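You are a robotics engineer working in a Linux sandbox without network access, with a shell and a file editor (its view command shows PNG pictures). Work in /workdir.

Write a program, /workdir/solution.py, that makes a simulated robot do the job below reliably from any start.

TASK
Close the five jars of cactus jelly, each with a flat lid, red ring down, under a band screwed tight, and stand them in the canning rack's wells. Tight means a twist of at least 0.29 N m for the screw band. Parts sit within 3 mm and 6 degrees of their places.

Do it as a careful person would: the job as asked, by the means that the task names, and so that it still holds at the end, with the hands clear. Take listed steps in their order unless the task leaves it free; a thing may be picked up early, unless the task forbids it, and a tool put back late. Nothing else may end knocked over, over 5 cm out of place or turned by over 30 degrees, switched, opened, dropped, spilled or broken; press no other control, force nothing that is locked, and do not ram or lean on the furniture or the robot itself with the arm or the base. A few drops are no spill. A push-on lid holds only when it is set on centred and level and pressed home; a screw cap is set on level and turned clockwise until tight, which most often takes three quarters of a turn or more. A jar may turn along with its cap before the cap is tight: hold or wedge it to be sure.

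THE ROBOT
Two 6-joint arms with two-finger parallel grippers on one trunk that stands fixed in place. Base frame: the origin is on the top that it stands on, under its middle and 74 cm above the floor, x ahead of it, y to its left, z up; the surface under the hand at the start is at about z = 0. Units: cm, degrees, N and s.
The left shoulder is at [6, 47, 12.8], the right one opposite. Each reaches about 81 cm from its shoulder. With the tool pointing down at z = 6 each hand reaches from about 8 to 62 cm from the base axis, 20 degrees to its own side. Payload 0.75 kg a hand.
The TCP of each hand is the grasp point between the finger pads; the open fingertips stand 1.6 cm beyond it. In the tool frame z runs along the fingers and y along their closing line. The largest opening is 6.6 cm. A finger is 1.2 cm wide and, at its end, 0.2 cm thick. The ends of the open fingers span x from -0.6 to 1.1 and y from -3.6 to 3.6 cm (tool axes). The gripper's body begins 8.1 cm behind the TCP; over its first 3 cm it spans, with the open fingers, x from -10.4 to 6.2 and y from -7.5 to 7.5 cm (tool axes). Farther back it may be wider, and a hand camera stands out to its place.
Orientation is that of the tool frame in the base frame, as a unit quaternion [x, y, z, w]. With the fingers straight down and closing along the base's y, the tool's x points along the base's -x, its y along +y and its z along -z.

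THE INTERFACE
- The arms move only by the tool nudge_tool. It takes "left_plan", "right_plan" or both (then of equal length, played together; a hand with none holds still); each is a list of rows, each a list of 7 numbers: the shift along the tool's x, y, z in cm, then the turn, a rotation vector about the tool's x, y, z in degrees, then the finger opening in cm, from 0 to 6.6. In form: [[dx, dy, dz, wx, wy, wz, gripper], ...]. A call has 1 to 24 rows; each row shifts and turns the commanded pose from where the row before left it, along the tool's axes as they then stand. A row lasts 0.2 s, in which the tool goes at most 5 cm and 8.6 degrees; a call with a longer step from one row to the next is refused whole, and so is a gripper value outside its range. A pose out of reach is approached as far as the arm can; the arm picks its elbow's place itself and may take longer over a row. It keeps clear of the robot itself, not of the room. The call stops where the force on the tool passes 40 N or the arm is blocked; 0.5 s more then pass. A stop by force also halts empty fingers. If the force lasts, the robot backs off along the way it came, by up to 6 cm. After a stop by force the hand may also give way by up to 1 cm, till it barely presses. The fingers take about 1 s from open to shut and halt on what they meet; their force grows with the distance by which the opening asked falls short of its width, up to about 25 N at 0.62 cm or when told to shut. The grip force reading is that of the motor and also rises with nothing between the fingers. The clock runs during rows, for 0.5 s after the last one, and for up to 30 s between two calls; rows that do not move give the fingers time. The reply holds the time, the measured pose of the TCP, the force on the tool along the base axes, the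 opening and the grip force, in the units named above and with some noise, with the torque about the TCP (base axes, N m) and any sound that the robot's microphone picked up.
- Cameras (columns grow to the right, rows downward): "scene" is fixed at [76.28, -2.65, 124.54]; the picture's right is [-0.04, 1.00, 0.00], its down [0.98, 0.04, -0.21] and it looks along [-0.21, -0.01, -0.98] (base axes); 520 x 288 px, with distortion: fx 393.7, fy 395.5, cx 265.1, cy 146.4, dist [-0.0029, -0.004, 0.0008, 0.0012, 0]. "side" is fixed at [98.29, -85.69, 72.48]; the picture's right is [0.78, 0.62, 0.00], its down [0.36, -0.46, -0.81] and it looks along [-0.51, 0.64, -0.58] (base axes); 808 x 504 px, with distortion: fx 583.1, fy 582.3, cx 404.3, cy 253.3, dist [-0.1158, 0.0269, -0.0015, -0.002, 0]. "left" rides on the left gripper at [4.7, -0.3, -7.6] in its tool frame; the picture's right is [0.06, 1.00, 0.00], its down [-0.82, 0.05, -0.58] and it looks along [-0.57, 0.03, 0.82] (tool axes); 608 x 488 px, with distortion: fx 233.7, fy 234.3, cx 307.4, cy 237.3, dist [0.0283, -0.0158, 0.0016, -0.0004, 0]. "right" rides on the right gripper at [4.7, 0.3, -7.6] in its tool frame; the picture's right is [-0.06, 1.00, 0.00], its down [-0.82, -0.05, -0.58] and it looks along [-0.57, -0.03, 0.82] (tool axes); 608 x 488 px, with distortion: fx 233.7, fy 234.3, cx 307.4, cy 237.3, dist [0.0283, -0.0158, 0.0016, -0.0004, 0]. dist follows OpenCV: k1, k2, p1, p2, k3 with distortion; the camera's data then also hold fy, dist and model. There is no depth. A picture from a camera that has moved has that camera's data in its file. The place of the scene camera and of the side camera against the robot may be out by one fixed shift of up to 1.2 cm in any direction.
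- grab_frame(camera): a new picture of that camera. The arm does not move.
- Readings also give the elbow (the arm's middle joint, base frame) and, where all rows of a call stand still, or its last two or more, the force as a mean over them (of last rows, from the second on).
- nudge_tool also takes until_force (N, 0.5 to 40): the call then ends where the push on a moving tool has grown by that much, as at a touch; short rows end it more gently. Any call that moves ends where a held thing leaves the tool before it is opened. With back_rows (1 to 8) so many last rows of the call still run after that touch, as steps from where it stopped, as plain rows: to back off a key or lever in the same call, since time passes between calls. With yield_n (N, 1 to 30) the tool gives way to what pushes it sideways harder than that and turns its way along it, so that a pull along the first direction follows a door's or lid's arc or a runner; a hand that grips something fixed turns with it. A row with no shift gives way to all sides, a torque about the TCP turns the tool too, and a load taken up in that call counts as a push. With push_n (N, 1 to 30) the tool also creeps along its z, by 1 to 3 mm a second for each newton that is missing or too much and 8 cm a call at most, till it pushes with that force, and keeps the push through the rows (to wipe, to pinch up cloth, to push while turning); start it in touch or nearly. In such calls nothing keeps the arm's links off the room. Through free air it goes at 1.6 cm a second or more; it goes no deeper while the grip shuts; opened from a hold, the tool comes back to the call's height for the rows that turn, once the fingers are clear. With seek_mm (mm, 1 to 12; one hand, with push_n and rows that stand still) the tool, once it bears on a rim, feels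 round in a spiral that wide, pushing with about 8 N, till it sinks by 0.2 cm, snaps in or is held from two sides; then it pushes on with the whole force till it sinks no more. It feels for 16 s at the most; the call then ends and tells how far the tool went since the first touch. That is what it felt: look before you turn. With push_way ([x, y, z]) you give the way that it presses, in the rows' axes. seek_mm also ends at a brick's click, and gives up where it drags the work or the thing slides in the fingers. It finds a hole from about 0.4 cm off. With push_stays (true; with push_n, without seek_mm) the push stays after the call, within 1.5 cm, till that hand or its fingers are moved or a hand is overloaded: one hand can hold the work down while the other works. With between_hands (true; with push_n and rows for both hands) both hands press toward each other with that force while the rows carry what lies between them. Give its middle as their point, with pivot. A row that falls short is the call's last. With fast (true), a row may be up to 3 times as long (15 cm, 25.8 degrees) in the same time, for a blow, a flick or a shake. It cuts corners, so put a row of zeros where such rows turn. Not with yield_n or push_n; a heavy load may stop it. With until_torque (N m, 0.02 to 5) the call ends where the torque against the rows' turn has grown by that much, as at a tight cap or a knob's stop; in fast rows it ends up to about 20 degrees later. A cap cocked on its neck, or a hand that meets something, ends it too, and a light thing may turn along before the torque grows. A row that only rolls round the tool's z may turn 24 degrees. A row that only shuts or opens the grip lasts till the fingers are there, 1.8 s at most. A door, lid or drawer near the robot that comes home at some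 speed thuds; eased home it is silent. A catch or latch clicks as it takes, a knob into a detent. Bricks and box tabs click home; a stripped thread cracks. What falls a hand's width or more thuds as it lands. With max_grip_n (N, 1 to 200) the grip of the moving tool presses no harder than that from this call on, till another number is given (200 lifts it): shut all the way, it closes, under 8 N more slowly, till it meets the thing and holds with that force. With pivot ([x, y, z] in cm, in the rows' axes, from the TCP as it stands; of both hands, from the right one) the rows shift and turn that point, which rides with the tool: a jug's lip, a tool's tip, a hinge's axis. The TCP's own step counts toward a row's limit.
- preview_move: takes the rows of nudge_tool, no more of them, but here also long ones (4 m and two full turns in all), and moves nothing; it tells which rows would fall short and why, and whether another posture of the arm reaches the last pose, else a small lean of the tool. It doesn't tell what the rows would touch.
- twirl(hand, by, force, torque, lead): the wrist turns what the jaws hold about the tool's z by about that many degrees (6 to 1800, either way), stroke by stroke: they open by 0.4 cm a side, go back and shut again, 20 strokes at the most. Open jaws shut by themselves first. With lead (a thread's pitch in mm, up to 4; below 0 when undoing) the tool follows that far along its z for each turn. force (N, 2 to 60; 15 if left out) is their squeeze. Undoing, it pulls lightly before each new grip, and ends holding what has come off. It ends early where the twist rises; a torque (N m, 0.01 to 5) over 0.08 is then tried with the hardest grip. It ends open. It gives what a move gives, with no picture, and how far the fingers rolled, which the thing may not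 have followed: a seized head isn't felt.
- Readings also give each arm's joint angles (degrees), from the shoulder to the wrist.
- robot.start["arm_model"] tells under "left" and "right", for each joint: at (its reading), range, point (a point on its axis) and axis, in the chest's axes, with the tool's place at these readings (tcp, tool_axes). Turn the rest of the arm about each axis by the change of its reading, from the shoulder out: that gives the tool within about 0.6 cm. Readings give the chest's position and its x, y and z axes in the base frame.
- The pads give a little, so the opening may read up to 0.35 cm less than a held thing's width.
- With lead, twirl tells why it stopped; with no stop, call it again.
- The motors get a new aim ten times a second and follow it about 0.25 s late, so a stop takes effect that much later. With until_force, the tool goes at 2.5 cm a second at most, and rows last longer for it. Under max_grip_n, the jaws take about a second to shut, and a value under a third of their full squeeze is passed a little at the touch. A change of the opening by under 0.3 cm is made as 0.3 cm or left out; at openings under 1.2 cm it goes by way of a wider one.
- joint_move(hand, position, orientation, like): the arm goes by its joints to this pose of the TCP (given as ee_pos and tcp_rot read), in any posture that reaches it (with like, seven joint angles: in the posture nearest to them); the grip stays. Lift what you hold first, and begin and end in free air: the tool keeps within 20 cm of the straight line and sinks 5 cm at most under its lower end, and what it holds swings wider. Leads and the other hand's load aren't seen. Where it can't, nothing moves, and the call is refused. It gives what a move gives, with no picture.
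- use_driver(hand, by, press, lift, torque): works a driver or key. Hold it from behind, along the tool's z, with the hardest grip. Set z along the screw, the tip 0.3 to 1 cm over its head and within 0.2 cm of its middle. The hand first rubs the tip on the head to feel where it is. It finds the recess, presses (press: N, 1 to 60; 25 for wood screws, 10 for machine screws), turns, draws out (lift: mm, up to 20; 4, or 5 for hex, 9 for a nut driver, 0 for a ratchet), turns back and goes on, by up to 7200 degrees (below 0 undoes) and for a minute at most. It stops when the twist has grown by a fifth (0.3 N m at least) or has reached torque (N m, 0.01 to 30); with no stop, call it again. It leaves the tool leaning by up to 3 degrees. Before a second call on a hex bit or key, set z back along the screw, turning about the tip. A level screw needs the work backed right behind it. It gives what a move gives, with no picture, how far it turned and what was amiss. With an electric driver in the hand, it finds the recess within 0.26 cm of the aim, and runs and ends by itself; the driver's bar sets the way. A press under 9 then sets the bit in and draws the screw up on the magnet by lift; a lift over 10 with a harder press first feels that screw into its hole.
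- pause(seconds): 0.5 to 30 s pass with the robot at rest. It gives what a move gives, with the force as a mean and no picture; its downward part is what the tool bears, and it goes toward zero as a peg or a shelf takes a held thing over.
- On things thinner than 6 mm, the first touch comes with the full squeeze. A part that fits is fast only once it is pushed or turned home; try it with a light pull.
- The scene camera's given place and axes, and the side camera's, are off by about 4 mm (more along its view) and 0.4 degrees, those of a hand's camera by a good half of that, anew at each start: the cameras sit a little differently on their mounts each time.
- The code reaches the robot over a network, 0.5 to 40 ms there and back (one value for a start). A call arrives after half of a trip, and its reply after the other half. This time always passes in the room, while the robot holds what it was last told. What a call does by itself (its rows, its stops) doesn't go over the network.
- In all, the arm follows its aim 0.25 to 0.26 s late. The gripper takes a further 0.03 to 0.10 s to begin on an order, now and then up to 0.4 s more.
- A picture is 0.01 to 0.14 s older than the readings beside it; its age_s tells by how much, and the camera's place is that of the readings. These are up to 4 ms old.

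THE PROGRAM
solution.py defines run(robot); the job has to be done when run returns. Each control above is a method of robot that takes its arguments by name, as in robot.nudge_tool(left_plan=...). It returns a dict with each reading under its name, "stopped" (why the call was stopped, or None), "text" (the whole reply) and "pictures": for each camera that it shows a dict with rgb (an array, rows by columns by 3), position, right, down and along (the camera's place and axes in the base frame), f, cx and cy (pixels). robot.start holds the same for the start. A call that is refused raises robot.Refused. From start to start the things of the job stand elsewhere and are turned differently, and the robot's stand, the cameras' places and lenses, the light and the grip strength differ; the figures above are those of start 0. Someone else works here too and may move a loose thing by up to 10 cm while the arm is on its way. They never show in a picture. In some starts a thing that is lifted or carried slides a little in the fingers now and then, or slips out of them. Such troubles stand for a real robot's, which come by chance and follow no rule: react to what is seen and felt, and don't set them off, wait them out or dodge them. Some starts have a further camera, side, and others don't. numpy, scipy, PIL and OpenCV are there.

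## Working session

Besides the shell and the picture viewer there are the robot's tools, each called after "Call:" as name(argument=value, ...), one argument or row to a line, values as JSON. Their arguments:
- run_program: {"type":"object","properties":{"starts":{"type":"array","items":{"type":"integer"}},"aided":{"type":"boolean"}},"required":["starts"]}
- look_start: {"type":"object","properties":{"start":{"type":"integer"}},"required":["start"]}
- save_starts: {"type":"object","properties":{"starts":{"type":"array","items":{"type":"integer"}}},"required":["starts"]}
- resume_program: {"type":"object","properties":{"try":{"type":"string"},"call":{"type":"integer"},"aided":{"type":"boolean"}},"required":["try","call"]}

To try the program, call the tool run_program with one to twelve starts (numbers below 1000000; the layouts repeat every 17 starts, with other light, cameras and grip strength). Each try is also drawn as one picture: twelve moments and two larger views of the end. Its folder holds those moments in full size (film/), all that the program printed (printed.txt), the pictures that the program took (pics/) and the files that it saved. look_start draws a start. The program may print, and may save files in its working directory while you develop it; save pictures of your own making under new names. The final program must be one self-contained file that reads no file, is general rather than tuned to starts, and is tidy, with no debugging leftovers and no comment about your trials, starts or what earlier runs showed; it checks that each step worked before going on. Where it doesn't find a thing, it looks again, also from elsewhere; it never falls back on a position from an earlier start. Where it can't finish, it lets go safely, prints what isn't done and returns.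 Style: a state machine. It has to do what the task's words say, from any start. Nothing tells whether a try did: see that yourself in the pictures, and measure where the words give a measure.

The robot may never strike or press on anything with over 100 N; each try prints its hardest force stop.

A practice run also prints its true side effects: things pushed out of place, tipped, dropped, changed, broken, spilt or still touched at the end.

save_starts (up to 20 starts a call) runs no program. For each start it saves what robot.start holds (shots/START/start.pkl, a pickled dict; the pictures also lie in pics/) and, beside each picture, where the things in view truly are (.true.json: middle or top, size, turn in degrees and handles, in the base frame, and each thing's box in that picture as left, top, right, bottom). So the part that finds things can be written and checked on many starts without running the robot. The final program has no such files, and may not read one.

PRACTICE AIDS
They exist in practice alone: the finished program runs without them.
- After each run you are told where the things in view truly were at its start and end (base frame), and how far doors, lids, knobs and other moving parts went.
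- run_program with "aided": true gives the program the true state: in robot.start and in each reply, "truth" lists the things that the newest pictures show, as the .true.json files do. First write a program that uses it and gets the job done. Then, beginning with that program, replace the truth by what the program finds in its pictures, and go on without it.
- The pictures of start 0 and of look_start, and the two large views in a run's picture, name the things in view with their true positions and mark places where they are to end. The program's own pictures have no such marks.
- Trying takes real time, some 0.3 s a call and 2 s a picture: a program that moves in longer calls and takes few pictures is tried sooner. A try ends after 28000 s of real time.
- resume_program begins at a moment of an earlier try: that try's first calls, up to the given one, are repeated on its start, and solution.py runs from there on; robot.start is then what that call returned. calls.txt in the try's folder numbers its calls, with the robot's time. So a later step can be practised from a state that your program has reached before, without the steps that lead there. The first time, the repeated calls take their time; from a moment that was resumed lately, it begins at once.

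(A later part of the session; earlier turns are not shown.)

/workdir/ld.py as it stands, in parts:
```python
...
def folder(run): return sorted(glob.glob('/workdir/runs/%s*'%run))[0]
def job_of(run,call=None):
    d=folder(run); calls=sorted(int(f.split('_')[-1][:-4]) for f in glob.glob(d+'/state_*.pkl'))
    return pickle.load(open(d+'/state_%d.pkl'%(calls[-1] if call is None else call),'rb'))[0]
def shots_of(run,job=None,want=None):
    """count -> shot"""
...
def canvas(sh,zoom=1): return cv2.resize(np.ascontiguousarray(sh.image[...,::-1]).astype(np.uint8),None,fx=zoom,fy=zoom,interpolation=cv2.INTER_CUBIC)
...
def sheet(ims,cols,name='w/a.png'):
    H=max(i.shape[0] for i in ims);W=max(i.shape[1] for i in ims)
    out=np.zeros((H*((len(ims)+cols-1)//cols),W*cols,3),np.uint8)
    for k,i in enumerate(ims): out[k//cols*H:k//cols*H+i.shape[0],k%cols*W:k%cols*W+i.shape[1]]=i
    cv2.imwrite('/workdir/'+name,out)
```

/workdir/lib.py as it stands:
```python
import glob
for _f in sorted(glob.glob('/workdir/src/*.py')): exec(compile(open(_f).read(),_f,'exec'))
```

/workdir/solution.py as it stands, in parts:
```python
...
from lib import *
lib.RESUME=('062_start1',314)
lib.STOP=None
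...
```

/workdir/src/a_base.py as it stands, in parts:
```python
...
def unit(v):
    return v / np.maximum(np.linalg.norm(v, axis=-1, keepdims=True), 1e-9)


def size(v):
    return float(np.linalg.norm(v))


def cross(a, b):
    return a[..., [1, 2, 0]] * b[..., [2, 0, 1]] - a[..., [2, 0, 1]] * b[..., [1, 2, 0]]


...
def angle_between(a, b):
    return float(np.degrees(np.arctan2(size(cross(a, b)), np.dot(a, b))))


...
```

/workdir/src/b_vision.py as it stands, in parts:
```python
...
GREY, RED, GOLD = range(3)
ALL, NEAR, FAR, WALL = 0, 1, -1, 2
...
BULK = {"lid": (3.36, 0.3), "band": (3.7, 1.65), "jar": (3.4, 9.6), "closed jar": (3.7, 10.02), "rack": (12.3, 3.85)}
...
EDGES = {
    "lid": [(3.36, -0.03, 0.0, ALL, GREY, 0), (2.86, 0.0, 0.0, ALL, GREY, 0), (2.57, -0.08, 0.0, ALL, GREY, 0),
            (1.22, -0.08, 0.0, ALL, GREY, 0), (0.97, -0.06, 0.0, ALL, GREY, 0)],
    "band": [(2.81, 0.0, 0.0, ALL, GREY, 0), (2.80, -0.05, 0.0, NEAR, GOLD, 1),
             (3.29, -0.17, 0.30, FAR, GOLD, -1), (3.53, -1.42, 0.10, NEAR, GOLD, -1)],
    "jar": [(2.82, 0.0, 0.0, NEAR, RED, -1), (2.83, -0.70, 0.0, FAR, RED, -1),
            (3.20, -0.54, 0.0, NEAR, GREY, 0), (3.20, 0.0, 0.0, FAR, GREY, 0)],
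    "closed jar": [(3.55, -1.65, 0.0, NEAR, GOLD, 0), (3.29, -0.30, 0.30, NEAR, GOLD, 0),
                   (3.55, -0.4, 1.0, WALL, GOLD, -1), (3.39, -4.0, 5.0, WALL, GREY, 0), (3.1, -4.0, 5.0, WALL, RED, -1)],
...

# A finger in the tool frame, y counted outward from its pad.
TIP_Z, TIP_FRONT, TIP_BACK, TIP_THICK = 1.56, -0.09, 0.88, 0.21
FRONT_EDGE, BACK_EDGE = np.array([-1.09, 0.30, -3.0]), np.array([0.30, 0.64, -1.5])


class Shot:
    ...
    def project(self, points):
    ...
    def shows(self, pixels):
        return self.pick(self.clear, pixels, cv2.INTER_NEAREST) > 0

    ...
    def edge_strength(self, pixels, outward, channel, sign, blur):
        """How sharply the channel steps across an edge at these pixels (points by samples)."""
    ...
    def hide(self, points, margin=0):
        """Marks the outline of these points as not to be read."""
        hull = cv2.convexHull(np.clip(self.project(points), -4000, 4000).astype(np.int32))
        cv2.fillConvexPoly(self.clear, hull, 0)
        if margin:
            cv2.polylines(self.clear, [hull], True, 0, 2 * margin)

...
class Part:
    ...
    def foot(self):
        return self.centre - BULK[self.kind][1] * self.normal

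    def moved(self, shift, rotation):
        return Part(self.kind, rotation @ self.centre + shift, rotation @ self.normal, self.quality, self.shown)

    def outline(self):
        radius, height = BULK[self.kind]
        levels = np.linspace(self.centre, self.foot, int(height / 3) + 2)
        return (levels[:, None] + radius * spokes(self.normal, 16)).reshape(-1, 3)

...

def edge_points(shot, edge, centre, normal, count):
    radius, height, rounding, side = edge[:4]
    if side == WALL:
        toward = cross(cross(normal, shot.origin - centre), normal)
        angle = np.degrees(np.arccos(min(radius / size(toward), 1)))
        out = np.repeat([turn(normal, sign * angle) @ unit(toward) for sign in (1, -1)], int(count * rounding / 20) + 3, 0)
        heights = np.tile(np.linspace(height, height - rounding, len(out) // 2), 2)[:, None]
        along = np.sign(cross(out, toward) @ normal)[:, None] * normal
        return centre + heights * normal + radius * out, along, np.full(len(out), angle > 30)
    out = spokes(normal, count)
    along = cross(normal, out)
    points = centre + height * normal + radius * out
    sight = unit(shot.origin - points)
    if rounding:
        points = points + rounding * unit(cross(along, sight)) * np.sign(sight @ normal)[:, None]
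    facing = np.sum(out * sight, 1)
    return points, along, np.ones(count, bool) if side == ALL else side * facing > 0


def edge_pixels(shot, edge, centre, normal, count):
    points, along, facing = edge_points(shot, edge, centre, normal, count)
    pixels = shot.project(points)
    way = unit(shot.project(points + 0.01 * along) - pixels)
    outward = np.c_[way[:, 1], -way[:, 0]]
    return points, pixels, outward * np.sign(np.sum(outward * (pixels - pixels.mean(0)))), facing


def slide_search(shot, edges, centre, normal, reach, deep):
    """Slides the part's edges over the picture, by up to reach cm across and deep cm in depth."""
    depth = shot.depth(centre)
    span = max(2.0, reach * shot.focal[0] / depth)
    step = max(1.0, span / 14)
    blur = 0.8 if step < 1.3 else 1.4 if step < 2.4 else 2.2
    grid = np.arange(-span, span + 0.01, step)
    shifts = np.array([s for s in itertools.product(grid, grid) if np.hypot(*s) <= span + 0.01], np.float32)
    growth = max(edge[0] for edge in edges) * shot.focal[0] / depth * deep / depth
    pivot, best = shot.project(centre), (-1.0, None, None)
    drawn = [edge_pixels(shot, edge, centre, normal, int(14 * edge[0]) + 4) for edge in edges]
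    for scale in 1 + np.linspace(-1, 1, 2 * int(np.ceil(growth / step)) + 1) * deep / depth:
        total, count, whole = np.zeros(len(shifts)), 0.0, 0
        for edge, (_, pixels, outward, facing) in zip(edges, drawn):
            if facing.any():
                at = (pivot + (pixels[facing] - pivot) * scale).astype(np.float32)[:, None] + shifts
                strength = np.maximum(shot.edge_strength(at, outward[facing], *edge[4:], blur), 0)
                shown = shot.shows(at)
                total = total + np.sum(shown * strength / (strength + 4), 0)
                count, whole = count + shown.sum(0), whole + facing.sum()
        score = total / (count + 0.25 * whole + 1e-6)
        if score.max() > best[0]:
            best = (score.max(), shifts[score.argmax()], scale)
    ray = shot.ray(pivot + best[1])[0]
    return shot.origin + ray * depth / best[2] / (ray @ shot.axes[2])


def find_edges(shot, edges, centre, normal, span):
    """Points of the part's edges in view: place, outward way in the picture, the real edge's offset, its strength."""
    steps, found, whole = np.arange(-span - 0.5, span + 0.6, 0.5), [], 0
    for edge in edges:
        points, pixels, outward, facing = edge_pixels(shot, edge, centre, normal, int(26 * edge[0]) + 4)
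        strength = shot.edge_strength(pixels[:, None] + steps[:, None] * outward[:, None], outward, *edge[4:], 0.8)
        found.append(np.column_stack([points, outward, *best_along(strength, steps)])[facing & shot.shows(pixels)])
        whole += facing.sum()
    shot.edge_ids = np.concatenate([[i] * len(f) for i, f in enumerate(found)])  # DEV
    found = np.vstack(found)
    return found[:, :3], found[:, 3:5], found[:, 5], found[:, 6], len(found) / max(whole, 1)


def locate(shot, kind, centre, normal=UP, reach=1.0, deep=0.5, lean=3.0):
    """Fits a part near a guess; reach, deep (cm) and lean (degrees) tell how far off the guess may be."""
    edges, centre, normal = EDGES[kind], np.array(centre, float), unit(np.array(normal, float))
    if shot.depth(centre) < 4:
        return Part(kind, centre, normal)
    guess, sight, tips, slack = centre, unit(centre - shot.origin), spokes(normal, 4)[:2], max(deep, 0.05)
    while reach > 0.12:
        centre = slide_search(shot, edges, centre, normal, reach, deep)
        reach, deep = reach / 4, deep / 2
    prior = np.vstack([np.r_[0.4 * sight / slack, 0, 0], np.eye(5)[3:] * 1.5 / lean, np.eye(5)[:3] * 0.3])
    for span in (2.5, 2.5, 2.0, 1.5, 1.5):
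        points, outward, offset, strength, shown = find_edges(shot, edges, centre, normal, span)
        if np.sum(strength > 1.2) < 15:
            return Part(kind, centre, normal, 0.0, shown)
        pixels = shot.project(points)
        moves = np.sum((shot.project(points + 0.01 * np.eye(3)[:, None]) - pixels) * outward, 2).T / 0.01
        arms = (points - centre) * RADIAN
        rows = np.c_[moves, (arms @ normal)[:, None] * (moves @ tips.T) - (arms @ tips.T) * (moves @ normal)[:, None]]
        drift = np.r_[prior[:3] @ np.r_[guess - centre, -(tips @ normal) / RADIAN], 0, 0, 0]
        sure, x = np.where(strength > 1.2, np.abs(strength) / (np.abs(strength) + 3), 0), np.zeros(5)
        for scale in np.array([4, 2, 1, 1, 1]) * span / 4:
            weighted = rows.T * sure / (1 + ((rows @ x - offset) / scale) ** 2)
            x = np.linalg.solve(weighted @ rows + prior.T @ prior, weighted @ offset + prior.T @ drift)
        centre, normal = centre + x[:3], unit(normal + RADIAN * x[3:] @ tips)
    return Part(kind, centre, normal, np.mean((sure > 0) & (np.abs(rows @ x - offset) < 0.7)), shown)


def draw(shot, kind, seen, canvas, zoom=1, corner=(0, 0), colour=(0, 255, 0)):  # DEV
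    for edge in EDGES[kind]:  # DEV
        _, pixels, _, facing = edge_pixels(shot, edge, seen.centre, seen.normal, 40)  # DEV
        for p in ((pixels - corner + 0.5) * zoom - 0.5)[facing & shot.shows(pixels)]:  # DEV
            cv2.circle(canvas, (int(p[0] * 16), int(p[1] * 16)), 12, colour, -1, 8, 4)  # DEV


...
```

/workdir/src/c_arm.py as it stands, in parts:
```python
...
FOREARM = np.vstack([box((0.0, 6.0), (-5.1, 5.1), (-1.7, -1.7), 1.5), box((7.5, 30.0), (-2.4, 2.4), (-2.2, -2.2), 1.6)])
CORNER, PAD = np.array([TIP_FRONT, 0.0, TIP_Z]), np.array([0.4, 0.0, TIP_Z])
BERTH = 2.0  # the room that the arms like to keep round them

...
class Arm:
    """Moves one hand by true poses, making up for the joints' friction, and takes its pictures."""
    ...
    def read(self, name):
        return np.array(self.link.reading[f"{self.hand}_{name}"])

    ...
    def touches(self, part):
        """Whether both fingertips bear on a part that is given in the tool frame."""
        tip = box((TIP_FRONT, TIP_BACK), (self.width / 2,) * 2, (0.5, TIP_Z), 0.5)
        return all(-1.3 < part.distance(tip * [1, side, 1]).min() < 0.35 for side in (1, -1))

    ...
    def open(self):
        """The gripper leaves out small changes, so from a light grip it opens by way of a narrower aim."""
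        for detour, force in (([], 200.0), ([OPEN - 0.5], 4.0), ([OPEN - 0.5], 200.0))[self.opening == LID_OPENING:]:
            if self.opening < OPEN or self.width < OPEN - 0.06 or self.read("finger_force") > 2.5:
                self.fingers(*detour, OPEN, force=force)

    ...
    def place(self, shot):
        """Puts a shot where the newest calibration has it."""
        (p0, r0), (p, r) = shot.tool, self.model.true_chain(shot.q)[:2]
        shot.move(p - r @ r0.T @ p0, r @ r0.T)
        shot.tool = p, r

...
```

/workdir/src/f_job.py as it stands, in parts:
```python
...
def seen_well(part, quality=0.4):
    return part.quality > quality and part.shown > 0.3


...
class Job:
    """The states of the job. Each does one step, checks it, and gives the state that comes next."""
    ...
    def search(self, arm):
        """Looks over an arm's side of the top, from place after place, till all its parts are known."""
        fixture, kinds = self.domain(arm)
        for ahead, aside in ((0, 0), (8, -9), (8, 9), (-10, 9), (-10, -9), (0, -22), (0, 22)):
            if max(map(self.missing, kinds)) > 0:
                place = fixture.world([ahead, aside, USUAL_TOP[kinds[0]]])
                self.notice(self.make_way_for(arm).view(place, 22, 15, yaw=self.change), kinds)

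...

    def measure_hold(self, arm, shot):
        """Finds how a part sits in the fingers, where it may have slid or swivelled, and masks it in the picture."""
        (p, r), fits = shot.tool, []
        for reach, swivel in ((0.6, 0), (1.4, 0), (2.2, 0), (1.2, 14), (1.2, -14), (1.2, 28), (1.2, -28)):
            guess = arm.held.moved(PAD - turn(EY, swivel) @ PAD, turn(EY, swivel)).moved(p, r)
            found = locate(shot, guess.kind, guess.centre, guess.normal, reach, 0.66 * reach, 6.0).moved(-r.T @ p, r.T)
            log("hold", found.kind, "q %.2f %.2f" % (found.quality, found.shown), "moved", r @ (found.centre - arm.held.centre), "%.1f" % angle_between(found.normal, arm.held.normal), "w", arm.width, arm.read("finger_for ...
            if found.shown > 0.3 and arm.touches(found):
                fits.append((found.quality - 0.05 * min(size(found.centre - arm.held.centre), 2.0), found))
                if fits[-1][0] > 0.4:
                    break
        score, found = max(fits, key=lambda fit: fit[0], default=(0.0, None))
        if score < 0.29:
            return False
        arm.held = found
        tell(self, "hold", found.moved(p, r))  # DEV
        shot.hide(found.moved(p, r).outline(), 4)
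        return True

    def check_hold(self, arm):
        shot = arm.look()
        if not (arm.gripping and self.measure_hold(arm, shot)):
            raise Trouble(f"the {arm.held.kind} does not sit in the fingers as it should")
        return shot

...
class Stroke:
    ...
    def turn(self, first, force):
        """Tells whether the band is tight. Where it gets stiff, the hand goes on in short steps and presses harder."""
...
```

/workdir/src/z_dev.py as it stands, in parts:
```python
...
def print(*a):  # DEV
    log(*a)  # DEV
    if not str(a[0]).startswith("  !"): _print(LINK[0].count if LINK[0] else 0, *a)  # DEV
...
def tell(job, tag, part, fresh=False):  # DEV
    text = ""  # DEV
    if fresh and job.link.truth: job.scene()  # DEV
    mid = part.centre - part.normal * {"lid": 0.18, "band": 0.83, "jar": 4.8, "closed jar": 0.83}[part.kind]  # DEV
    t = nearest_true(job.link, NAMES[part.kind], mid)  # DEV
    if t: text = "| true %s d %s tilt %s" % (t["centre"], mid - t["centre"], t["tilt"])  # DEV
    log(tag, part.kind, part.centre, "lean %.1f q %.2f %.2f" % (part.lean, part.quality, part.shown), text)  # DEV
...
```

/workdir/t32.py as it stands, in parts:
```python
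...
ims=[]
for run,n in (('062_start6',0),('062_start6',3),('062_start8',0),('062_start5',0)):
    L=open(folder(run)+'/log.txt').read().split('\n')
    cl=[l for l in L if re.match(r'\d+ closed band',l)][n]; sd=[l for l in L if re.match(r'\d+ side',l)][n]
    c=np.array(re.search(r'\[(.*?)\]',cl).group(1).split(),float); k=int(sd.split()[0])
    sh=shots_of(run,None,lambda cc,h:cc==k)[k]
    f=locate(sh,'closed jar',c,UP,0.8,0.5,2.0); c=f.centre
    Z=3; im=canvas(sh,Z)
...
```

View /workdir/w/a.png

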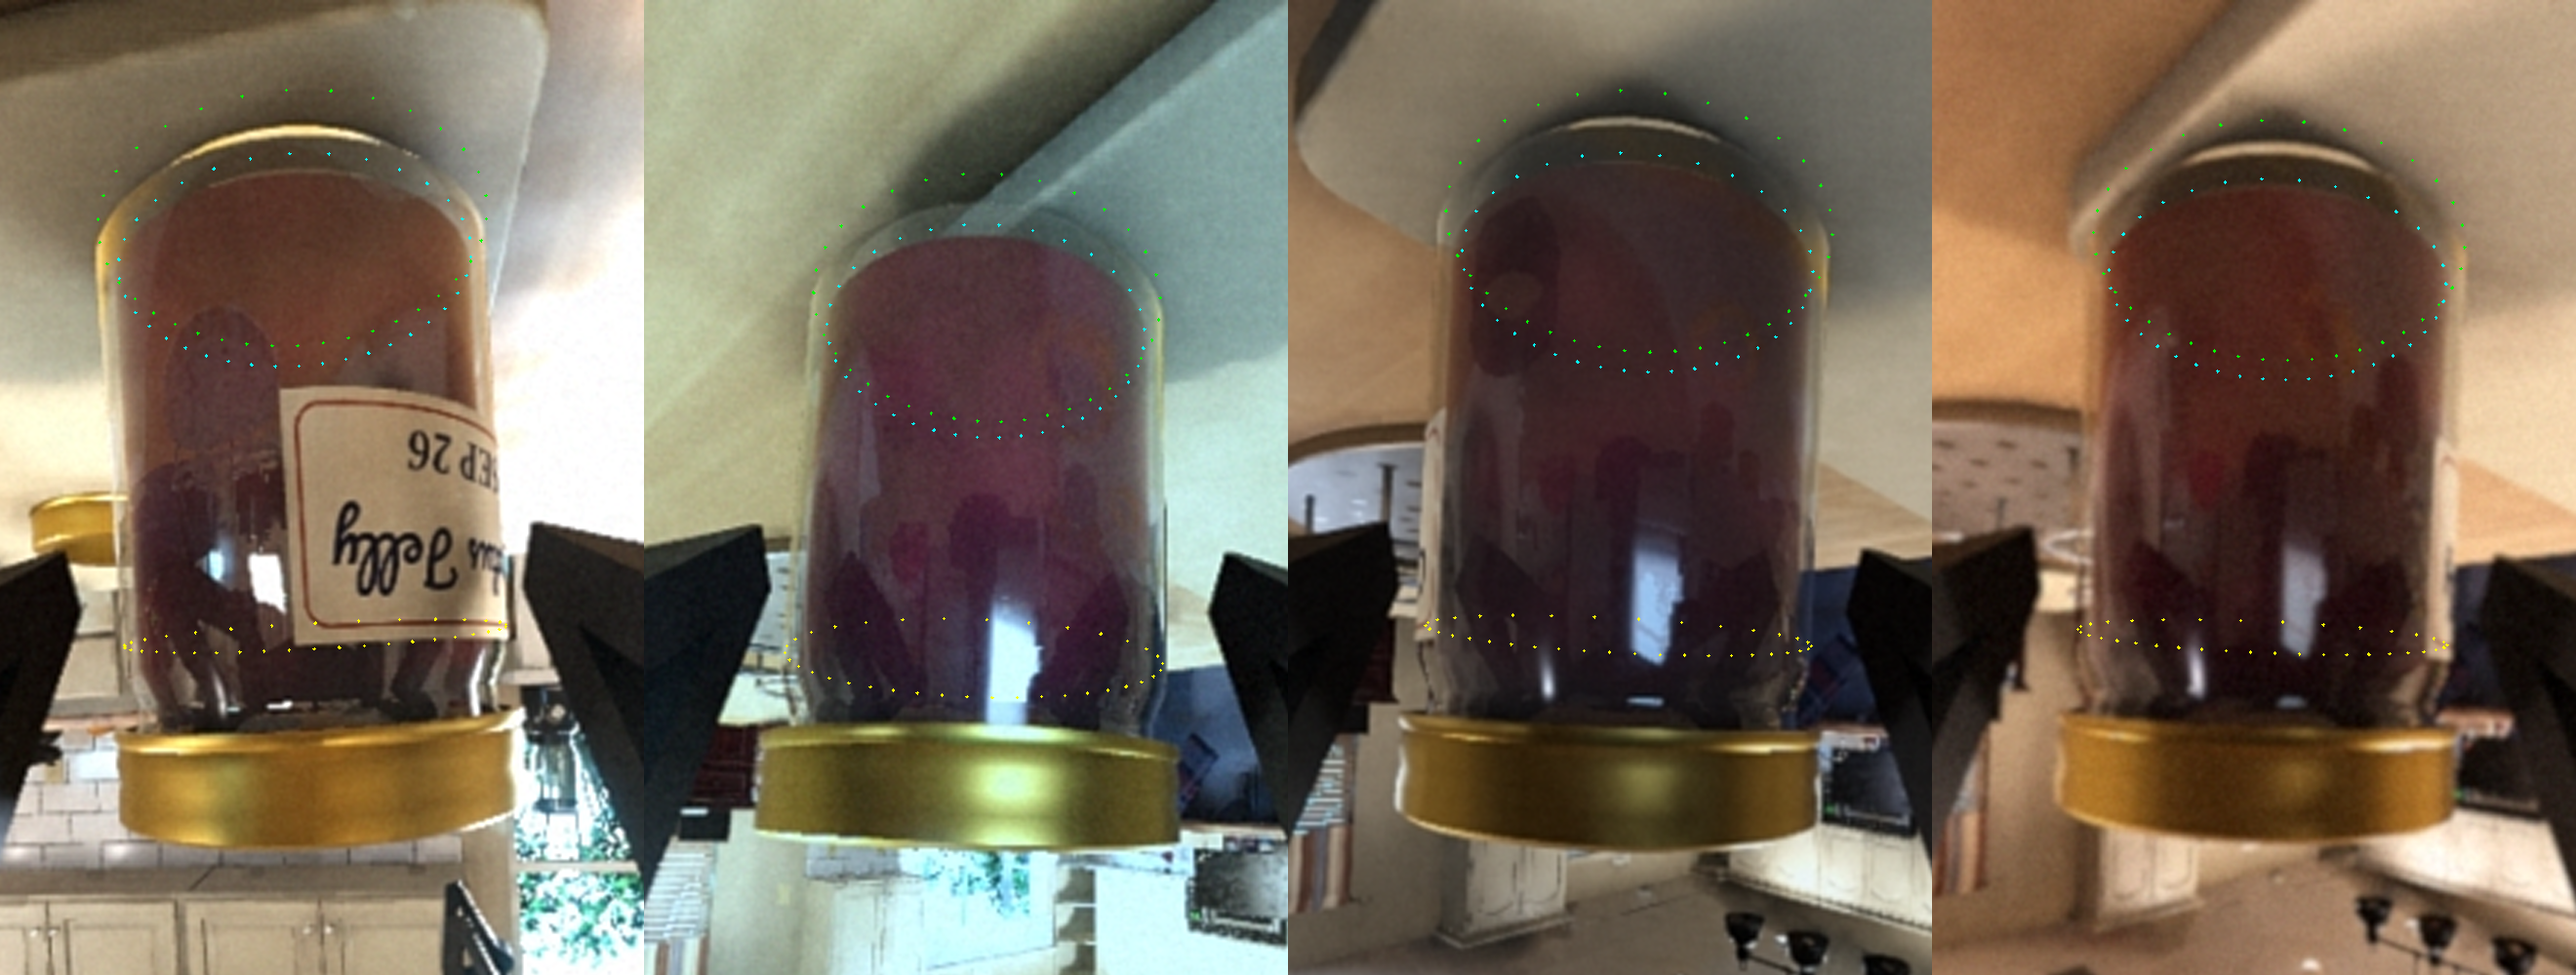

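```bash
cd /workdir && cat > t33.py <<'EOF'
from ld import *
import re
rs=np.arange(2.5,3.5,0.05); hs=np.arange(-0.2,1.6,0.05)
tot={k:np.zeros((len(rs),len(hs))) for k in ('red','grey')}; wall={k:np.zeros(24) for k in ('red','grey')}; n=0
for run in ('062_start6','062_start8','062_start5','062_start2','062_start1'):
    L=open(folder(run)+'/log.txt').read().split('\n'); c=None
    for l in L:
        if re.match(r'\d+ closed band',l): c=np.array(re.search(r'\[(.*?)\]',l).group(1).split(),float)
        if re.match(r'\d+ side',l):
            k=int(l.split()[0]); sh=shots_of(run,None,lambda cc,h:cc==k)[k]
            f=locate(sh,'closed jar',c,UP,0.8,0.5,0.3)
            if f.quality<0.45: continue
            n+=1
            for name,ch,sg in (('red',RED,-1),('grey',GREY,0)):
                for i,r in enumerate(rs):
                    for j,h in enumerate(hs):
                        _,px,out,fa=edge_pixels(sh,(r,h-10.02,0.0,NEAR),f.centre,f.normal,40)
                        s=np.maximum(sh.edge_strength(px[fa][:,None],out[fa],ch,sg,0.8),0)*sh.shows(px[fa][:,None])
                        tot[name][i,j]+=np.mean(s/(s+4))
                for i in range(24):
                    _,px,out,fa=edge_pixels(sh,(2.6+0.05*i,-4.0,4.5,WALL),f.centre,f.normal,40)
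                    s=np.maximum(sh.edge_strength(px[fa][:,None],out[fa],ch,sg,0.8),0)*sh.shows(px[fa][:,None]); wall[name][i]+=np.mean(s/(s+4))
for name,t in tot.items():
    t/=n; pk=(t==cv2.dilate(t,np.ones((5,5))))
    print(name,n,sorted([(round(t[i,j],2),round(rs[i],2),round(hs[j],2)) for i,j in zip(*np.where(pk))])[::-1][:6])
    print('  wall',{round(2.6+.05*i,2):round(w/n,2) for i,w in enumerate(wall[name])})
EOF
OMP_NUM_THREADS=1 timeout 500 python -u t33.py 2>&1 | sed 's/np.float64//g'
```

```text
red 38 [((0.39), (3.1), (0.75)), ((0.09), (3.15), (1.5)), ((0.08), (3.45), (0.6)), ((0.06), (3.15), (0.05)), ((0.05), (2.5), (1.45))]
  wall {2.6: (0.08), 2.65: (0.09), 2.7: (0.09), 2.75: (0.09), 2.8: (0.09), 2.85: (0.1), 2.9: (0.12), 2.95: (0.15), 3.0: (0.21), 3.05: (0.27), 3.1: (0.3), 3.15: (0.28), 3.2: (0.19), 3.25: (0.1), 3.3: (0.06), 3.35: (0.06), 3.4: (0.07), 3.45: (0.07), 3.5: (0.05), 3.55: (0.03), 3.6: (0.02), 3.65: (0.01), 3.7: (0.01), 3.75: (0.01)}
grey 38 [((0.49), (3.1), (0.75)), ((0.4), (3.45), (0.55)), ((0.39), (3.2), (0.2)), ((0.39), (2.75), (-0.0)), ((0.39), (2.6), (-0.1)), ((0.21), (3.15), (1.55))]
  wall {2.6: (0.24), 2.65: (0.26), 2.7: (0.28), 2.75: (0.3), 2.8: (0.32), 2.85: (0.35), 2.9: (0.4), 2.95: (0.44), 3.0: (0.49), 3.05: (0.55), 3.1: (0.57), 3.15: (0.53), 3.2: (0.41), 3.25: (0.34), 3.3: (0.36), 3.35: (0.4), 3.4: (0.45), 3.45: (0.42), 3.5: (0.29), 3.55: (0.15), 3.6: (0.08), 3.65: (0.06), 3.7: (0.06), 3.75: (0.05)}
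```

```bash
cd /workdir && cat > ed.py <<'EOF'
class F:
    def __init__(s,p): s.p='/workdir/src/'+p; s.s=open(s.p).read()
    def rep(s,a,b):
        assert s.s.count(a)==1,(s.s.count(a),a); s.s=s.s.replace(a,b); return s
    def between(s,a,b,new):
        assert s.s.count(a)==1,(s.s.count(a),a); i=s.s.index(a); j=s.s.index(b,i); s.s=s.s[:i]+new+s.s[j:]; return s
    def __enter__(s): return s
    def __exit__(s,t,*a):
        if t is None: open(s.p,'w').write(s.s)
EOF
python - <<'EOF'
from ed import F
with F('b_vision.py') as f:
    f.between('''    "closed jar": [(3.55''','''    "well"''','''    "closed jar": [(3.55, -1.65, 0.0, NEAR, GOLD, 0), (3.29, -0.30, 0.30, NEAR, GOLD, 0), (3.55, -0.4, 1.0, WALL, GOLD, -1)],
''')
    f.rep('''
# A finger in the tool frame''','''# The edges that a jar shows from the side, counted from its foot.
FLANK = [(3.41, 6.0, 5.0, WALL, GREY, 0), (3.1, 6.0, 5.0, WALL, GREY, 0), (3.1, 6.0, 5.0, WALL, RED, -1),
         (3.1, 0.75, 0.0, NEAR, GREY, 0), (3.1, 0.75, 0.0, NEAR, RED, -1), (2.7, 0.7, 0.7, NEAR, GREY, 0)]

# A finger in the tool frame''')
    f.rep('''def edge_points(shot''','''def edges_of(kind, from_side=False):
    flank = FLANK if kind == "closed jar" or kind == "jar" and from_side else []
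    return EDGES[kind] + [(radius, height - BULK[kind][1], *rest) for radius, height, *rest in flank]


def edge_points(shot''')
    f.between('''def slide_search''','''def find_edges''','''def agreement(shot, edges, drawn, place, blur):
    """How well drawn edges agree with the picture in each of many trials; place gives their pixels in these."""
    total, count, whole = 0.0, 0.0, 0
    for edge, (points, pixels, outward, facing) in zip(edges, drawn):
        if facing.any():
            at = place(points[facing, None], pixels[facing, None]).astype(np.float32)
            strength, shown = np.maximum(shot.edge_strength(at, outward[facing], *edge[4:], blur), 0), shot.shows(at)
            total, count, whole = total + np.sum(shown * strength / (strength + 4), 0), count + shown.sum(0), whole + facing.sum()
    return np.atleast_1d(total / (count + 0.25 * whole + 1e-6))


def slide_search(shot, edges, centre, normal, reach, deep):
    """Slides the part's edges over the picture, by up to reach cm across and deep cm in depth."""
    depth = shot.depth(centre)
    span = max(2.0, reach * shot.focal[0] / depth)
    step = max(1.0, span / 14)
    blur = 0.8 if step < 1.3 else 1.4 if step < 2.4 else 2.2
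    grid = np.arange(-span, span + 0.01, step)
    shifts = np.array([s for s in itertools.product(grid, grid) if np.hypot(*s) <= span + 0.01])
    growth = max(edge[0] for edge in edges) * shot.focal[0] / depth * deep / depth
    pivot, best = shot.project(centre), (-1.0, None, None)
    drawn = [edge_pixels(shot, edge, centre, normal, int(14 * edge[0]) + 4) for edge in edges]
    for scale in 1 + np.linspace(-1, 1, 2 * int(np.ceil(growth / step)) + 1) * deep / depth:
        score = agreement(shot, edges, drawn, lambda _, pixels: pivot + (pixels - pivot) * scale + shifts, blur)
        if score.max() > best[0]:
            best = (score.max(), shifts[score.argmax()], scale)
    ray = shot.ray(pivot + best[1])[0]
    return shot.origin + ray * depth / best[2] / (ray @ shot.axes[2])


def locate_held(shot, held, slide, swivel):
    """Fits a part that is held, given in tool axes. Between the fingers it can only slide (cm) and swivel (degrees)."""
    (p, r), edges, best = shot.tool, edges_of(held.kind, True), (-1.0, None)
    slides = box((-slide, slide), (0, 0), (-slide, slide), 0.15) @ r.T
    for angle in np.arange(-swivel, swivel + 1, 2.0):
        part = held.moved(PAD - turn(EY, angle) @ PAD, turn(EY, angle)).moved(p, r)
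        drawn = [edge_pixels(shot, edge, part.centre, part.normal, int(10 * edge[0]) + 4) for edge in edges]
        score = agreement(shot, edges, drawn, lambda points, _: shot.project(points + slides), 2.2)
        score = score - 0.02 * np.linalg.norm(slides, axis=1) - 0.001 * abs(angle)
        if score.max() > best[0]:
            best = score.max(), part.moved(slides[score.argmax()], np.eye(3))
    return locate(shot, held.kind, best[1].centre, best[1].normal, 0.0, 0.1, 2.0, True).moved(-r.T @ p, r.T)


''')
    f.rep("reach=1.0, deep=0.5, lean=3.0):","reach=1.0, deep=0.5, lean=3.0, from_side=False):")
    f.rep("edges, centre, normal = EDGES[kind], np.array","edges, centre, normal = edges_of(kind, from_side), np.array")
    f.rep("    for edge in EDGES[kind]:  # DEV","    for edge in edges_of(kind, True):  # DEV")
    f.rep("FRONT_EDGE, BACK_EDGE = np.array([-1.09, 0.30, -3.0]), np.array([0.30, 0.64, -1.5])\n","FRONT_EDGE, BACK_EDGE = np.array([-1.09, 0.30, -3.0]), np.array([0.30, 0.64, -1.5])\nCORNER, PAD = np.array([TIP_FRONT, 0.0, TIP_Z]), np.array([0.4, 0.0, TIP_Z])\n")
with F('c_arm.py') as f:
    f.rep("CORNER, PAD = np.array([TIP_FRONT, 0.0, TIP_Z]), np.array([0.4, 0.0, TIP_Z])\n","")
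with F('f_job.py') as f:
    f.between("    def measure_hold","    def check_hold",'''    def measure_hold(self, arm, shot):
        """Finds how a part sits in the fingers, where it may have slid or swivelled, and masks it in the picture."""
        (p, r), held, fits = shot.tool, arm.held, []
        guess = held.moved(p, r)
        searches = [partial(locate_held, shot, held, 0.6, 6), partial(locate_held, shot, held, 1.5, 34)]
        if held.kind in ("lid", "band"):
            searches.insert(0, lambda: locate(shot, held.kind, guess.centre, guess.normal, 1.2, 0.8, 10.0).moved(-r.T @ p, r.T))
        for search in searches:
            found = search()
            log("hold", found.kind, "q %.2f %.2f" % (found.quality, found.shown), "moved", r @ (found.centre - held.centre), "%.1f" % angle_between(found.normal, held.normal), "w", arm.width, arm.read("finger_force"), "ahead/up", ((r @ (found.centre - CORNER)) @ np.array([cross(r[:, 1], UP), UP]).T), arm.touches(found))  # DEV
            fits += [found] if seen_well(found, 0.3) and arm.touches(found) else []
            if fits and fits[-1].quality > 0.45:
                break
        if fits:
            arm.held = max(fits, key=lambda fit: fit.quality - 0.04 * size(fit.centre - held.centre))
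            tell(self, "hold", arm.held.moved(p, r))  # DEV
            shot.hide(arm.held.moved(p, r).outline(), 4)
        return bool(fits)

''')
EOF
cat > t30.py <<'EOF'
from ld import *
import lib,sys,time
class A: pass
Q={}; ims=[]
for run in sys.argv[1:]:
    S=shots_of(run,None,lambda c,h:h); job=job_of(run); job.link.truth=None
    for c,sh in S.items():
        arm=A(); arm.held=sh.held; arm.width=sh.width; arm.read=lambda n:0; arm.touches=lambda p:Arm.touches(arm,p)
        L=[]; lib.log=lambda *a:L.append(a); t=time.time(); clear=sh.clear.copy()
        ok=Job.measure_hold(job,arm,sh); sh.slope_cache={}; d=size(arm.held.centre-sh.held.centre); Q.setdefault(sh.held.kind,[]).append(arm.held.quality*ok)
        if not ok or d>0.9 or arm.held.quality<0.42:
            print(run[4:],c,sh.held.kind,ok,'moved %.2f %.0f'%(d,angle_between(arm.held.normal,sh.held.normal)),'q %.2f'%arm.held.quality,'%.1fs'%(time.time()-t),[ (l[2][2:6],round(size(l[4]),1),int(l[-1])) for l in L if l[2][0]=='q' and l[1]==sh.held.kind][:7])
            sh.clear=clear; im=canvas(sh); draw(sh,sh.held.kind,arm.held.moved(*sh.tool),im); im=im[:380,160:460]; cv2.putText(im,run[4:]+':%d'%c,(3,14),0,0.5,(0,255,0),1); ims.append(im)
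print({k:np.percentile(v,[5,25,50,75]) for k,v in Q.items()}); sheet(ims[:21],7)
EOF
time OMP_NUM_THREADS=1 timeout 550 python -u t30.py 062_start1 062_start2 062_start3 062_start5 062_start6 062_start8 2>&1 | cut -c1-200
```

```text
start1 579 lid False moved 0.00 0 q 0.00 0.3s [('0.22', 0.9, 0), ('0.24', 0.6, 1), ('0.36', 1.4, 0)]
start1 1248 jar True moved 0.26 1 q 0.41 0.3s [('0.41', 0.3, 1), ('0.41', 0.3, 1)]
start1 1638 jar True moved 0.41 6 q 0.40 0.3s [('0.40', 0.4, 1), ('0.40', 0.4, 1)]
start1 1642 jar True moved 0.34 1 q 0.39 0.3s [('0.39', 0.3, 1), ('0.39', 0.3, 1)]
start1 1650 jar True moved 0.62 3 q 0.34 0.3s [('0.34', 0.6, 1), ('0.34', 0.6, 1)]
start1 1654 jar False moved 0.00 0 q 0.00 0.3s [('0.29', 0.5, 1), ('0.29', 0.5, 1)]
start1 1660 jar True moved 1.71 2 q 0.39 0.3s [('0.22', 0.6, 1), ('0.39', 1.7, 1)]
start2 101 jar True moved 0.60 1 q 0.41 0.3s [('0.41', 0.6, 1), ('0.41', 0.6, 1)]
start2 221 closed jar True moved 0.07 0 q 0.40 0.3s [('0.40', 0.1, 1), ('0.40', 0.1, 1)]
start2 435 closed jar False moved 0.00 0 q 0.00 0.3s [('0.29', 0.1, 1), ('0.29', 0.1, 1)]
start2 437 closed jar False moved 0.00 0 q 0.00 0.3s [('0.29', 0.2, 1), ('0.29', 0.2, 1)]
start2 441 closed jar True moved 0.57 1 q 0.33 0.3s [('0.33', 0.6, 1), ('0.33', 0.6, 1)]
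start2 521 jar False moved 0.00 0 q 0.00 0.3s [('0.20', 0.7, 1), ('0.26', 0.6, 1)]
start2 569 jar True moved 0.31 0 q 0.39 0.3s [('0.39', 0.3, 1), ('0.39', 0.3, 1)]
start2 721 closed jar True moved 1.13 21 q 0.36 0.3s [('0.18', 0.5, 1), ('0.36', 1.1, 1)]
start2 723 closed jar True moved 0.70 11 q 0.39 0.3s [('0.34', 0.2, 1), ('0.39', 0.7, 1)]
start2 727 closed jar True moved 1.36 6 q 0.33 0.3s [('0.27', 0.2, 1), ('0.33', 1.4, 1)]
start3 96 jar True moved 0.60 3 q 0.42 0.3s [('0.42', 0.6, 1), ('0.38', 1.5, 1)]
start5 267 closed jar True moved 0.54 0 q 0.42 0.3s [('0.42', 0.5, 1), ('0.42', 0.5, 1)]
start5 278 closed jar True moved 0.11 1 q 0.40 0.3s [('0.40', 0.1, 1), ('0.40', 0.1, 1)]
start5 285 closed jar True moved 1.44 12 q 0.49 0.3s [('0.24', 0.6, 1), ('0.49', 1.4, 1)]
start5 317 closed jar True moved 0.14 1 q 0.41 0.3s [('0.41', 0.1, 1), ('0.41', 0.1, 1)]
start5 543 closed jar False moved 0.00 0 q 0.00 0.3s [('0.28', 0.6, 1), ('0.28', 0.6, 1)]
start5 556 closed jar True moved 0.07 1 q 0.41 0.3s [('0.41', 0.1, 1), ('0.41', 0.1, 1)]
start5 919 closed jar True moved 0.40 8 q 0.34 0.3s [('0.29', 0.4, 1), ('0.34', 0.4, 1)]
start5 969 closed jar False moved 0.00 0 q 0.00 0.3s [('0.21', 0.3, 1), ('0.27', 0.6, 1)]
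start5 1046 closed jar True moved 0.47 4 q 0.33 0.3s [('0.33', 0.5, 1), ('0.33', 0.5, 1)]
start5 1133 closed jar False moved 0.00 0 q 0.00 0.3s [('0.21', 0.4, 1), ('0.21', 0.4, 1)]
start6 84 jar True moved 0.69 1 q 0.41 0.3s [('0.41', 0.7, 1), ('0.41', 0.7, 1)]
start6 305 jar False moved 0.00 0 q 0.00 0.3s [('0.21', 0.7, 1), ('0.21', 0.7, 1)]
start6 469 closed jar False moved 0.00 0 q 0.00 0.3s [('0.30', 0.2, 1), ('0.27', 0.6, 1)]
start6 472 closed jar False moved 0.00 0 q 0.00 0.3s [('0.28', 0.2, 1), ('0.28', 0.2, 1)]
start6 560 jar True moved 1.37 2 q 0.43 0.3s [('0.26', 0.7, 1), ('0.43', 1.4, 1)]
start6 712 closed jar True moved 0.26 5 q 0.31 0.3s [('0.31', 0.3, 1), ('0.32', 0.4, 1)]
start6 747 jar False moved 0.00 0 q 0.00 0.3s [('0.27', 0.7, 1), ('0.31', 1.9, 0)]
start6 947 closed jar False moved 0.00 0 q 0.00 0.3s [('0.31', 0.2, 0), ('0.31', 0.2, 0)]
start6 950 closed jar False moved 0.00 0 q 0.00 0.3s [('0.30', 0.1, 0), ('0.30', 0.1, 0)]
start6 997 closed jar True moved 0.57 5 q 0.38 0.3s [('0.38', 0.6, 1), ('0.38', 0.6, 1)]
start6 1172 lid True moved 0.62 2 q 0.40 0.3s [('0.40', 0.7, 1), ('0.40', 0.6, 1), ('0.40', 0.6, 1)]
start6 1315 closed jar True moved 0.06 1 q 0.41 0.3s [('0.41', 0.1, 1), ('0.41', 0.1, 1)]
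start8 372 closed jar True moved 0.17 2 q 0.40 0.3s [('0.40', 0.2, 1), ('0.40', 0.2, 1)]
start8 399 closed jar False moved 0.00 0 q 0.00 0.3s [('0.20', 0.7, 1), ('0.26', 1.2, 0)]
start8 677 jar True moved 0.07 0 q 0.38 0.3s [('0.38', 0.1, 1), ('0.38', 0.1, 1)]
start8 974 closed jar False moved 0.00 0 q 0.00 0.3s [('0.25', 0.6, 1), ('0.25', 0.6, 1)]
{'band': array([0.51, 0.72, 0.8 , 0.83]), 'jar': array([0.  , 0.41, 0.52, 0.62]), 'lid': array([0.59, 0.67, 0.72, 0.75]), 'closed jar': array([0.  , 0.43, 0.48, 0.51])}
real	0m36.357s
user	0m35.863s
sys	0m0.478s
```

View /workdir/w/a.png

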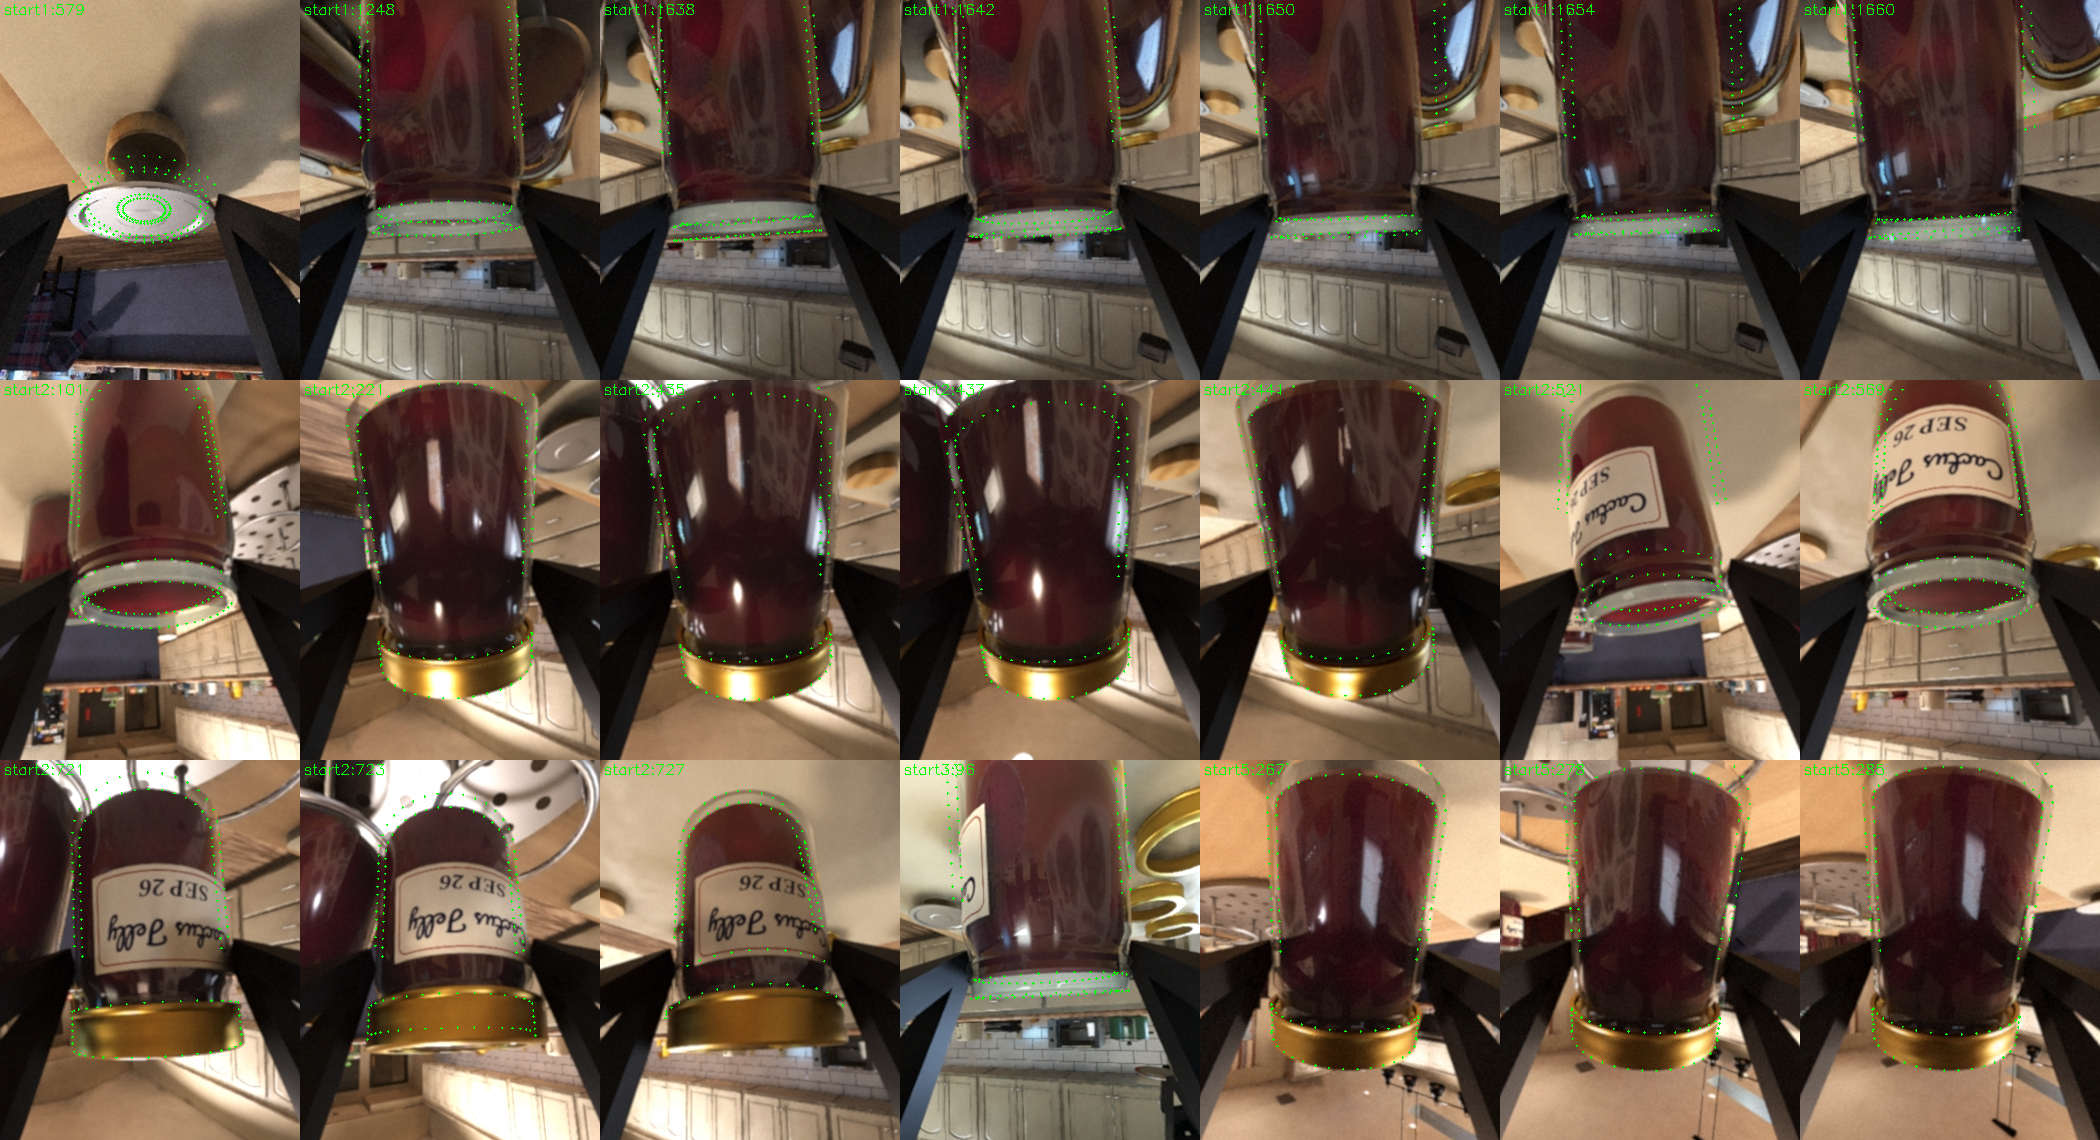

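```bash
cd /workdir && python - <<'EOF'
from ed import F
with F('b_vision.py') as f:
    f.between('def locate_held','def find_edges','''def locate_held(shot, held, slide, swivel):
    """Fits a part that is held, given in tool axes. Between the fingers it can only slide (cm) and swivel (degrees)."""
    (p, r), edges = shot.tool, edges_of(held.kind, True)
    if held.kind != "band":
        held = held.moved(-EY * (held.centre + held.normal * ((PAD - held.centre) @ held.normal))[1], np.eye(3))
    sideways = unit(cross(EY, held.normal))
    for axis, span, far in ((sideways, swivel / 3, 0.45), (EY, swivel, slide), (sideways, 4, 0.15), (EY, 4, 0.3)):
        slides, trials = box((-far, far), (0, 0), (-far, far), 0.15), []
        for angle in 2.0 * np.arange(-(span // 2), span // 2 + 1):
            part = held.moved(PAD - turn(axis, angle) @ PAD, turn(axis, angle))
            drawn = [edge_pixels(shot, edge, p + r @ part.centre, r @ part.normal, int(10 * edge[0]) + 4) for edge in edges]
            score = agreement(shot, edges, drawn, lambda points, _: shot.project(points + slides @ r.T), 2.2)
            score = score - 0.02 * np.linalg.norm(slides, axis=1) - 0.001 * abs(angle)
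            trials.append((score.max(), part.moved(slides[score.argmax()], np.eye(3))))
        held = max(trials, key=lambda trial: trial[0])[1]
    return locate(shot, held.kind, p + r @ held.centre, r @ held.normal, 0.0, 0.1, 2.0, True).moved(-r.T @ p, r.T)


''')
with F('f_job.py') as f:
    f.rep("partial(locate_held, shot, held, 1.5, 34)","partial(locate_held, shot, held, 1.5, 36)")
    f.rep("if not (arm.gripping and self.measure_hold(arm, shot)):","if not (arm.gripping and (self.measure_hold(arm, shot) or arm.load)):")
EOF
time OMP_NUM_THREADS=1 timeout 550 python -u t30.py 062_start1 062_start2 062_start3 062_start5 062_start6 062_start8 2>&1 | cut -c1-200 | tail -32
```

```text
start1 579 lid True moved 0.49 8 q 0.36 0.4s [('0.22', 0.9, 0), ('0.36', 0.5, 1), ('0.39', 1.4, 0)]
start1 1248 jar True moved 0.16 1 q 0.37 0.4s [('0.37', 0.2, 1), ('0.37', 0.2, 1)]
start1 1638 jar True moved 0.42 6 q 0.36 0.4s [('0.36', 0.4, 1), ('0.36', 0.4, 1)]
start1 1642 jar True moved 0.32 1 q 0.39 0.4s [('0.39', 0.3, 1), ('0.39', 0.3, 1)]
start1 1646 jar True moved 0.15 1 q 0.40 0.4s [('0.40', 0.2, 1), ('0.40', 0.2, 1)]
start1 1650 jar True moved 0.70 2 q 0.39 0.4s [('0.39', 0.7, 1), ('0.39', 0.7, 1)]
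start1 1654 jar True moved 0.73 1 q 0.41 0.4s [('0.41', 0.7, 1), ('0.41', 0.7, 1)]
start1 1660 jar True moved 1.70 2 q 0.37 0.4s [('0.37', 1.7, 1), ('0.14', 0.3, 1)]
start2 221 closed jar True moved 0.08 1 q 0.42 0.4s [('0.42', 0.1, 1), ('0.42', 0.1, 1)]
start2 228 closed jar True moved 0.26 4 q 0.38 0.4s [('0.38', 0.3, 1), ('0.38', 0.3, 1)]
start2 437 closed jar True moved 0.40 4 q 0.35 0.4s [('0.35', 0.4, 1), ('0.35', 0.4, 1)]
start2 521 jar True moved 1.62 6 q 0.61 0.1s [('0.61', 1.6, 1)]
start2 721 closed jar False moved 0.00 0 q 0.00 0.4s [('0.23', 1.2, 1), ('0.19', 1.0, 1)]
start2 723 closed jar True moved 1.95 23 q 0.38 0.4s [('0.23', 0.4, 1), ('0.38', 2.0, 1)]
start2 727 closed jar False moved 0.00 0 q 0.00 0.4s [('0.28', 1.0, 1), ('0.30', 1.0, 1)]
start3 96 jar True moved 1.05 3 q 0.48 0.1s [('0.48', 1.1, 1)]
start5 278 closed jar True moved 0.10 1 q 0.39 0.4s [('0.39', 0.1, 1), ('0.39', 0.1, 1)]
start5 285 closed jar True moved 1.30 14 q 0.52 0.4s [('0.21', 0.3, 1), ('0.52', 1.3, 1)]
start5 556 closed jar True moved 0.07 1 q 0.41 0.4s [('0.41', 0.1, 1), ('0.41', 0.1, 1)]
start5 732 closed jar True moved 0.58 1 q 0.37 0.4s [('0.37', 0.6, 1), ('0.37', 0.6, 1)]
start6 560 jar True moved 1.11 3 q 0.63 0.1s [('0.63', 1.1, 1)]
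start6 747 jar True moved 0.91 1 q 0.53 0.1s [('0.53', 0.9, 1)]
start6 947 closed jar True moved 2.09 2 q 0.37 0.4s [('0.37', 2.1, 1), ('0.20', 1.3, 0)]
start6 950 closed jar False moved 0.00 0 q 0.00 0.4s [('0.27', 1.6, 1), ('0.21', 1.4, 0)]
start6 1315 closed jar True moved 0.07 1 q 0.41 0.4s [('0.41', 0.1, 1), ('0.41', 0.1, 1)]
start8 172 band True moved 0.72 38 q 0.31 0.2s [('0.24', 1.5, 0), ('0.19', 0.9, 0), ('0.31', 0.7, 1)]
start8 412 closed jar True moved 0.10 1 q 0.42 0.4s [('0.42', 0.1, 1), ('0.42', 0.1, 1)]
{'band': array([0.51, 0.72, 0.8 , 0.83]), 'jar': array([0.38, 0.47, 0.59, 0.63]), 'lid': array([0.59, 0.67, 0.72, 0.75]), 'closed jar': array([0.37, 0.46, 0.5 , 0.53])}
real	0m37.193s
user	0m36.682s
sys	0m0.498s
```

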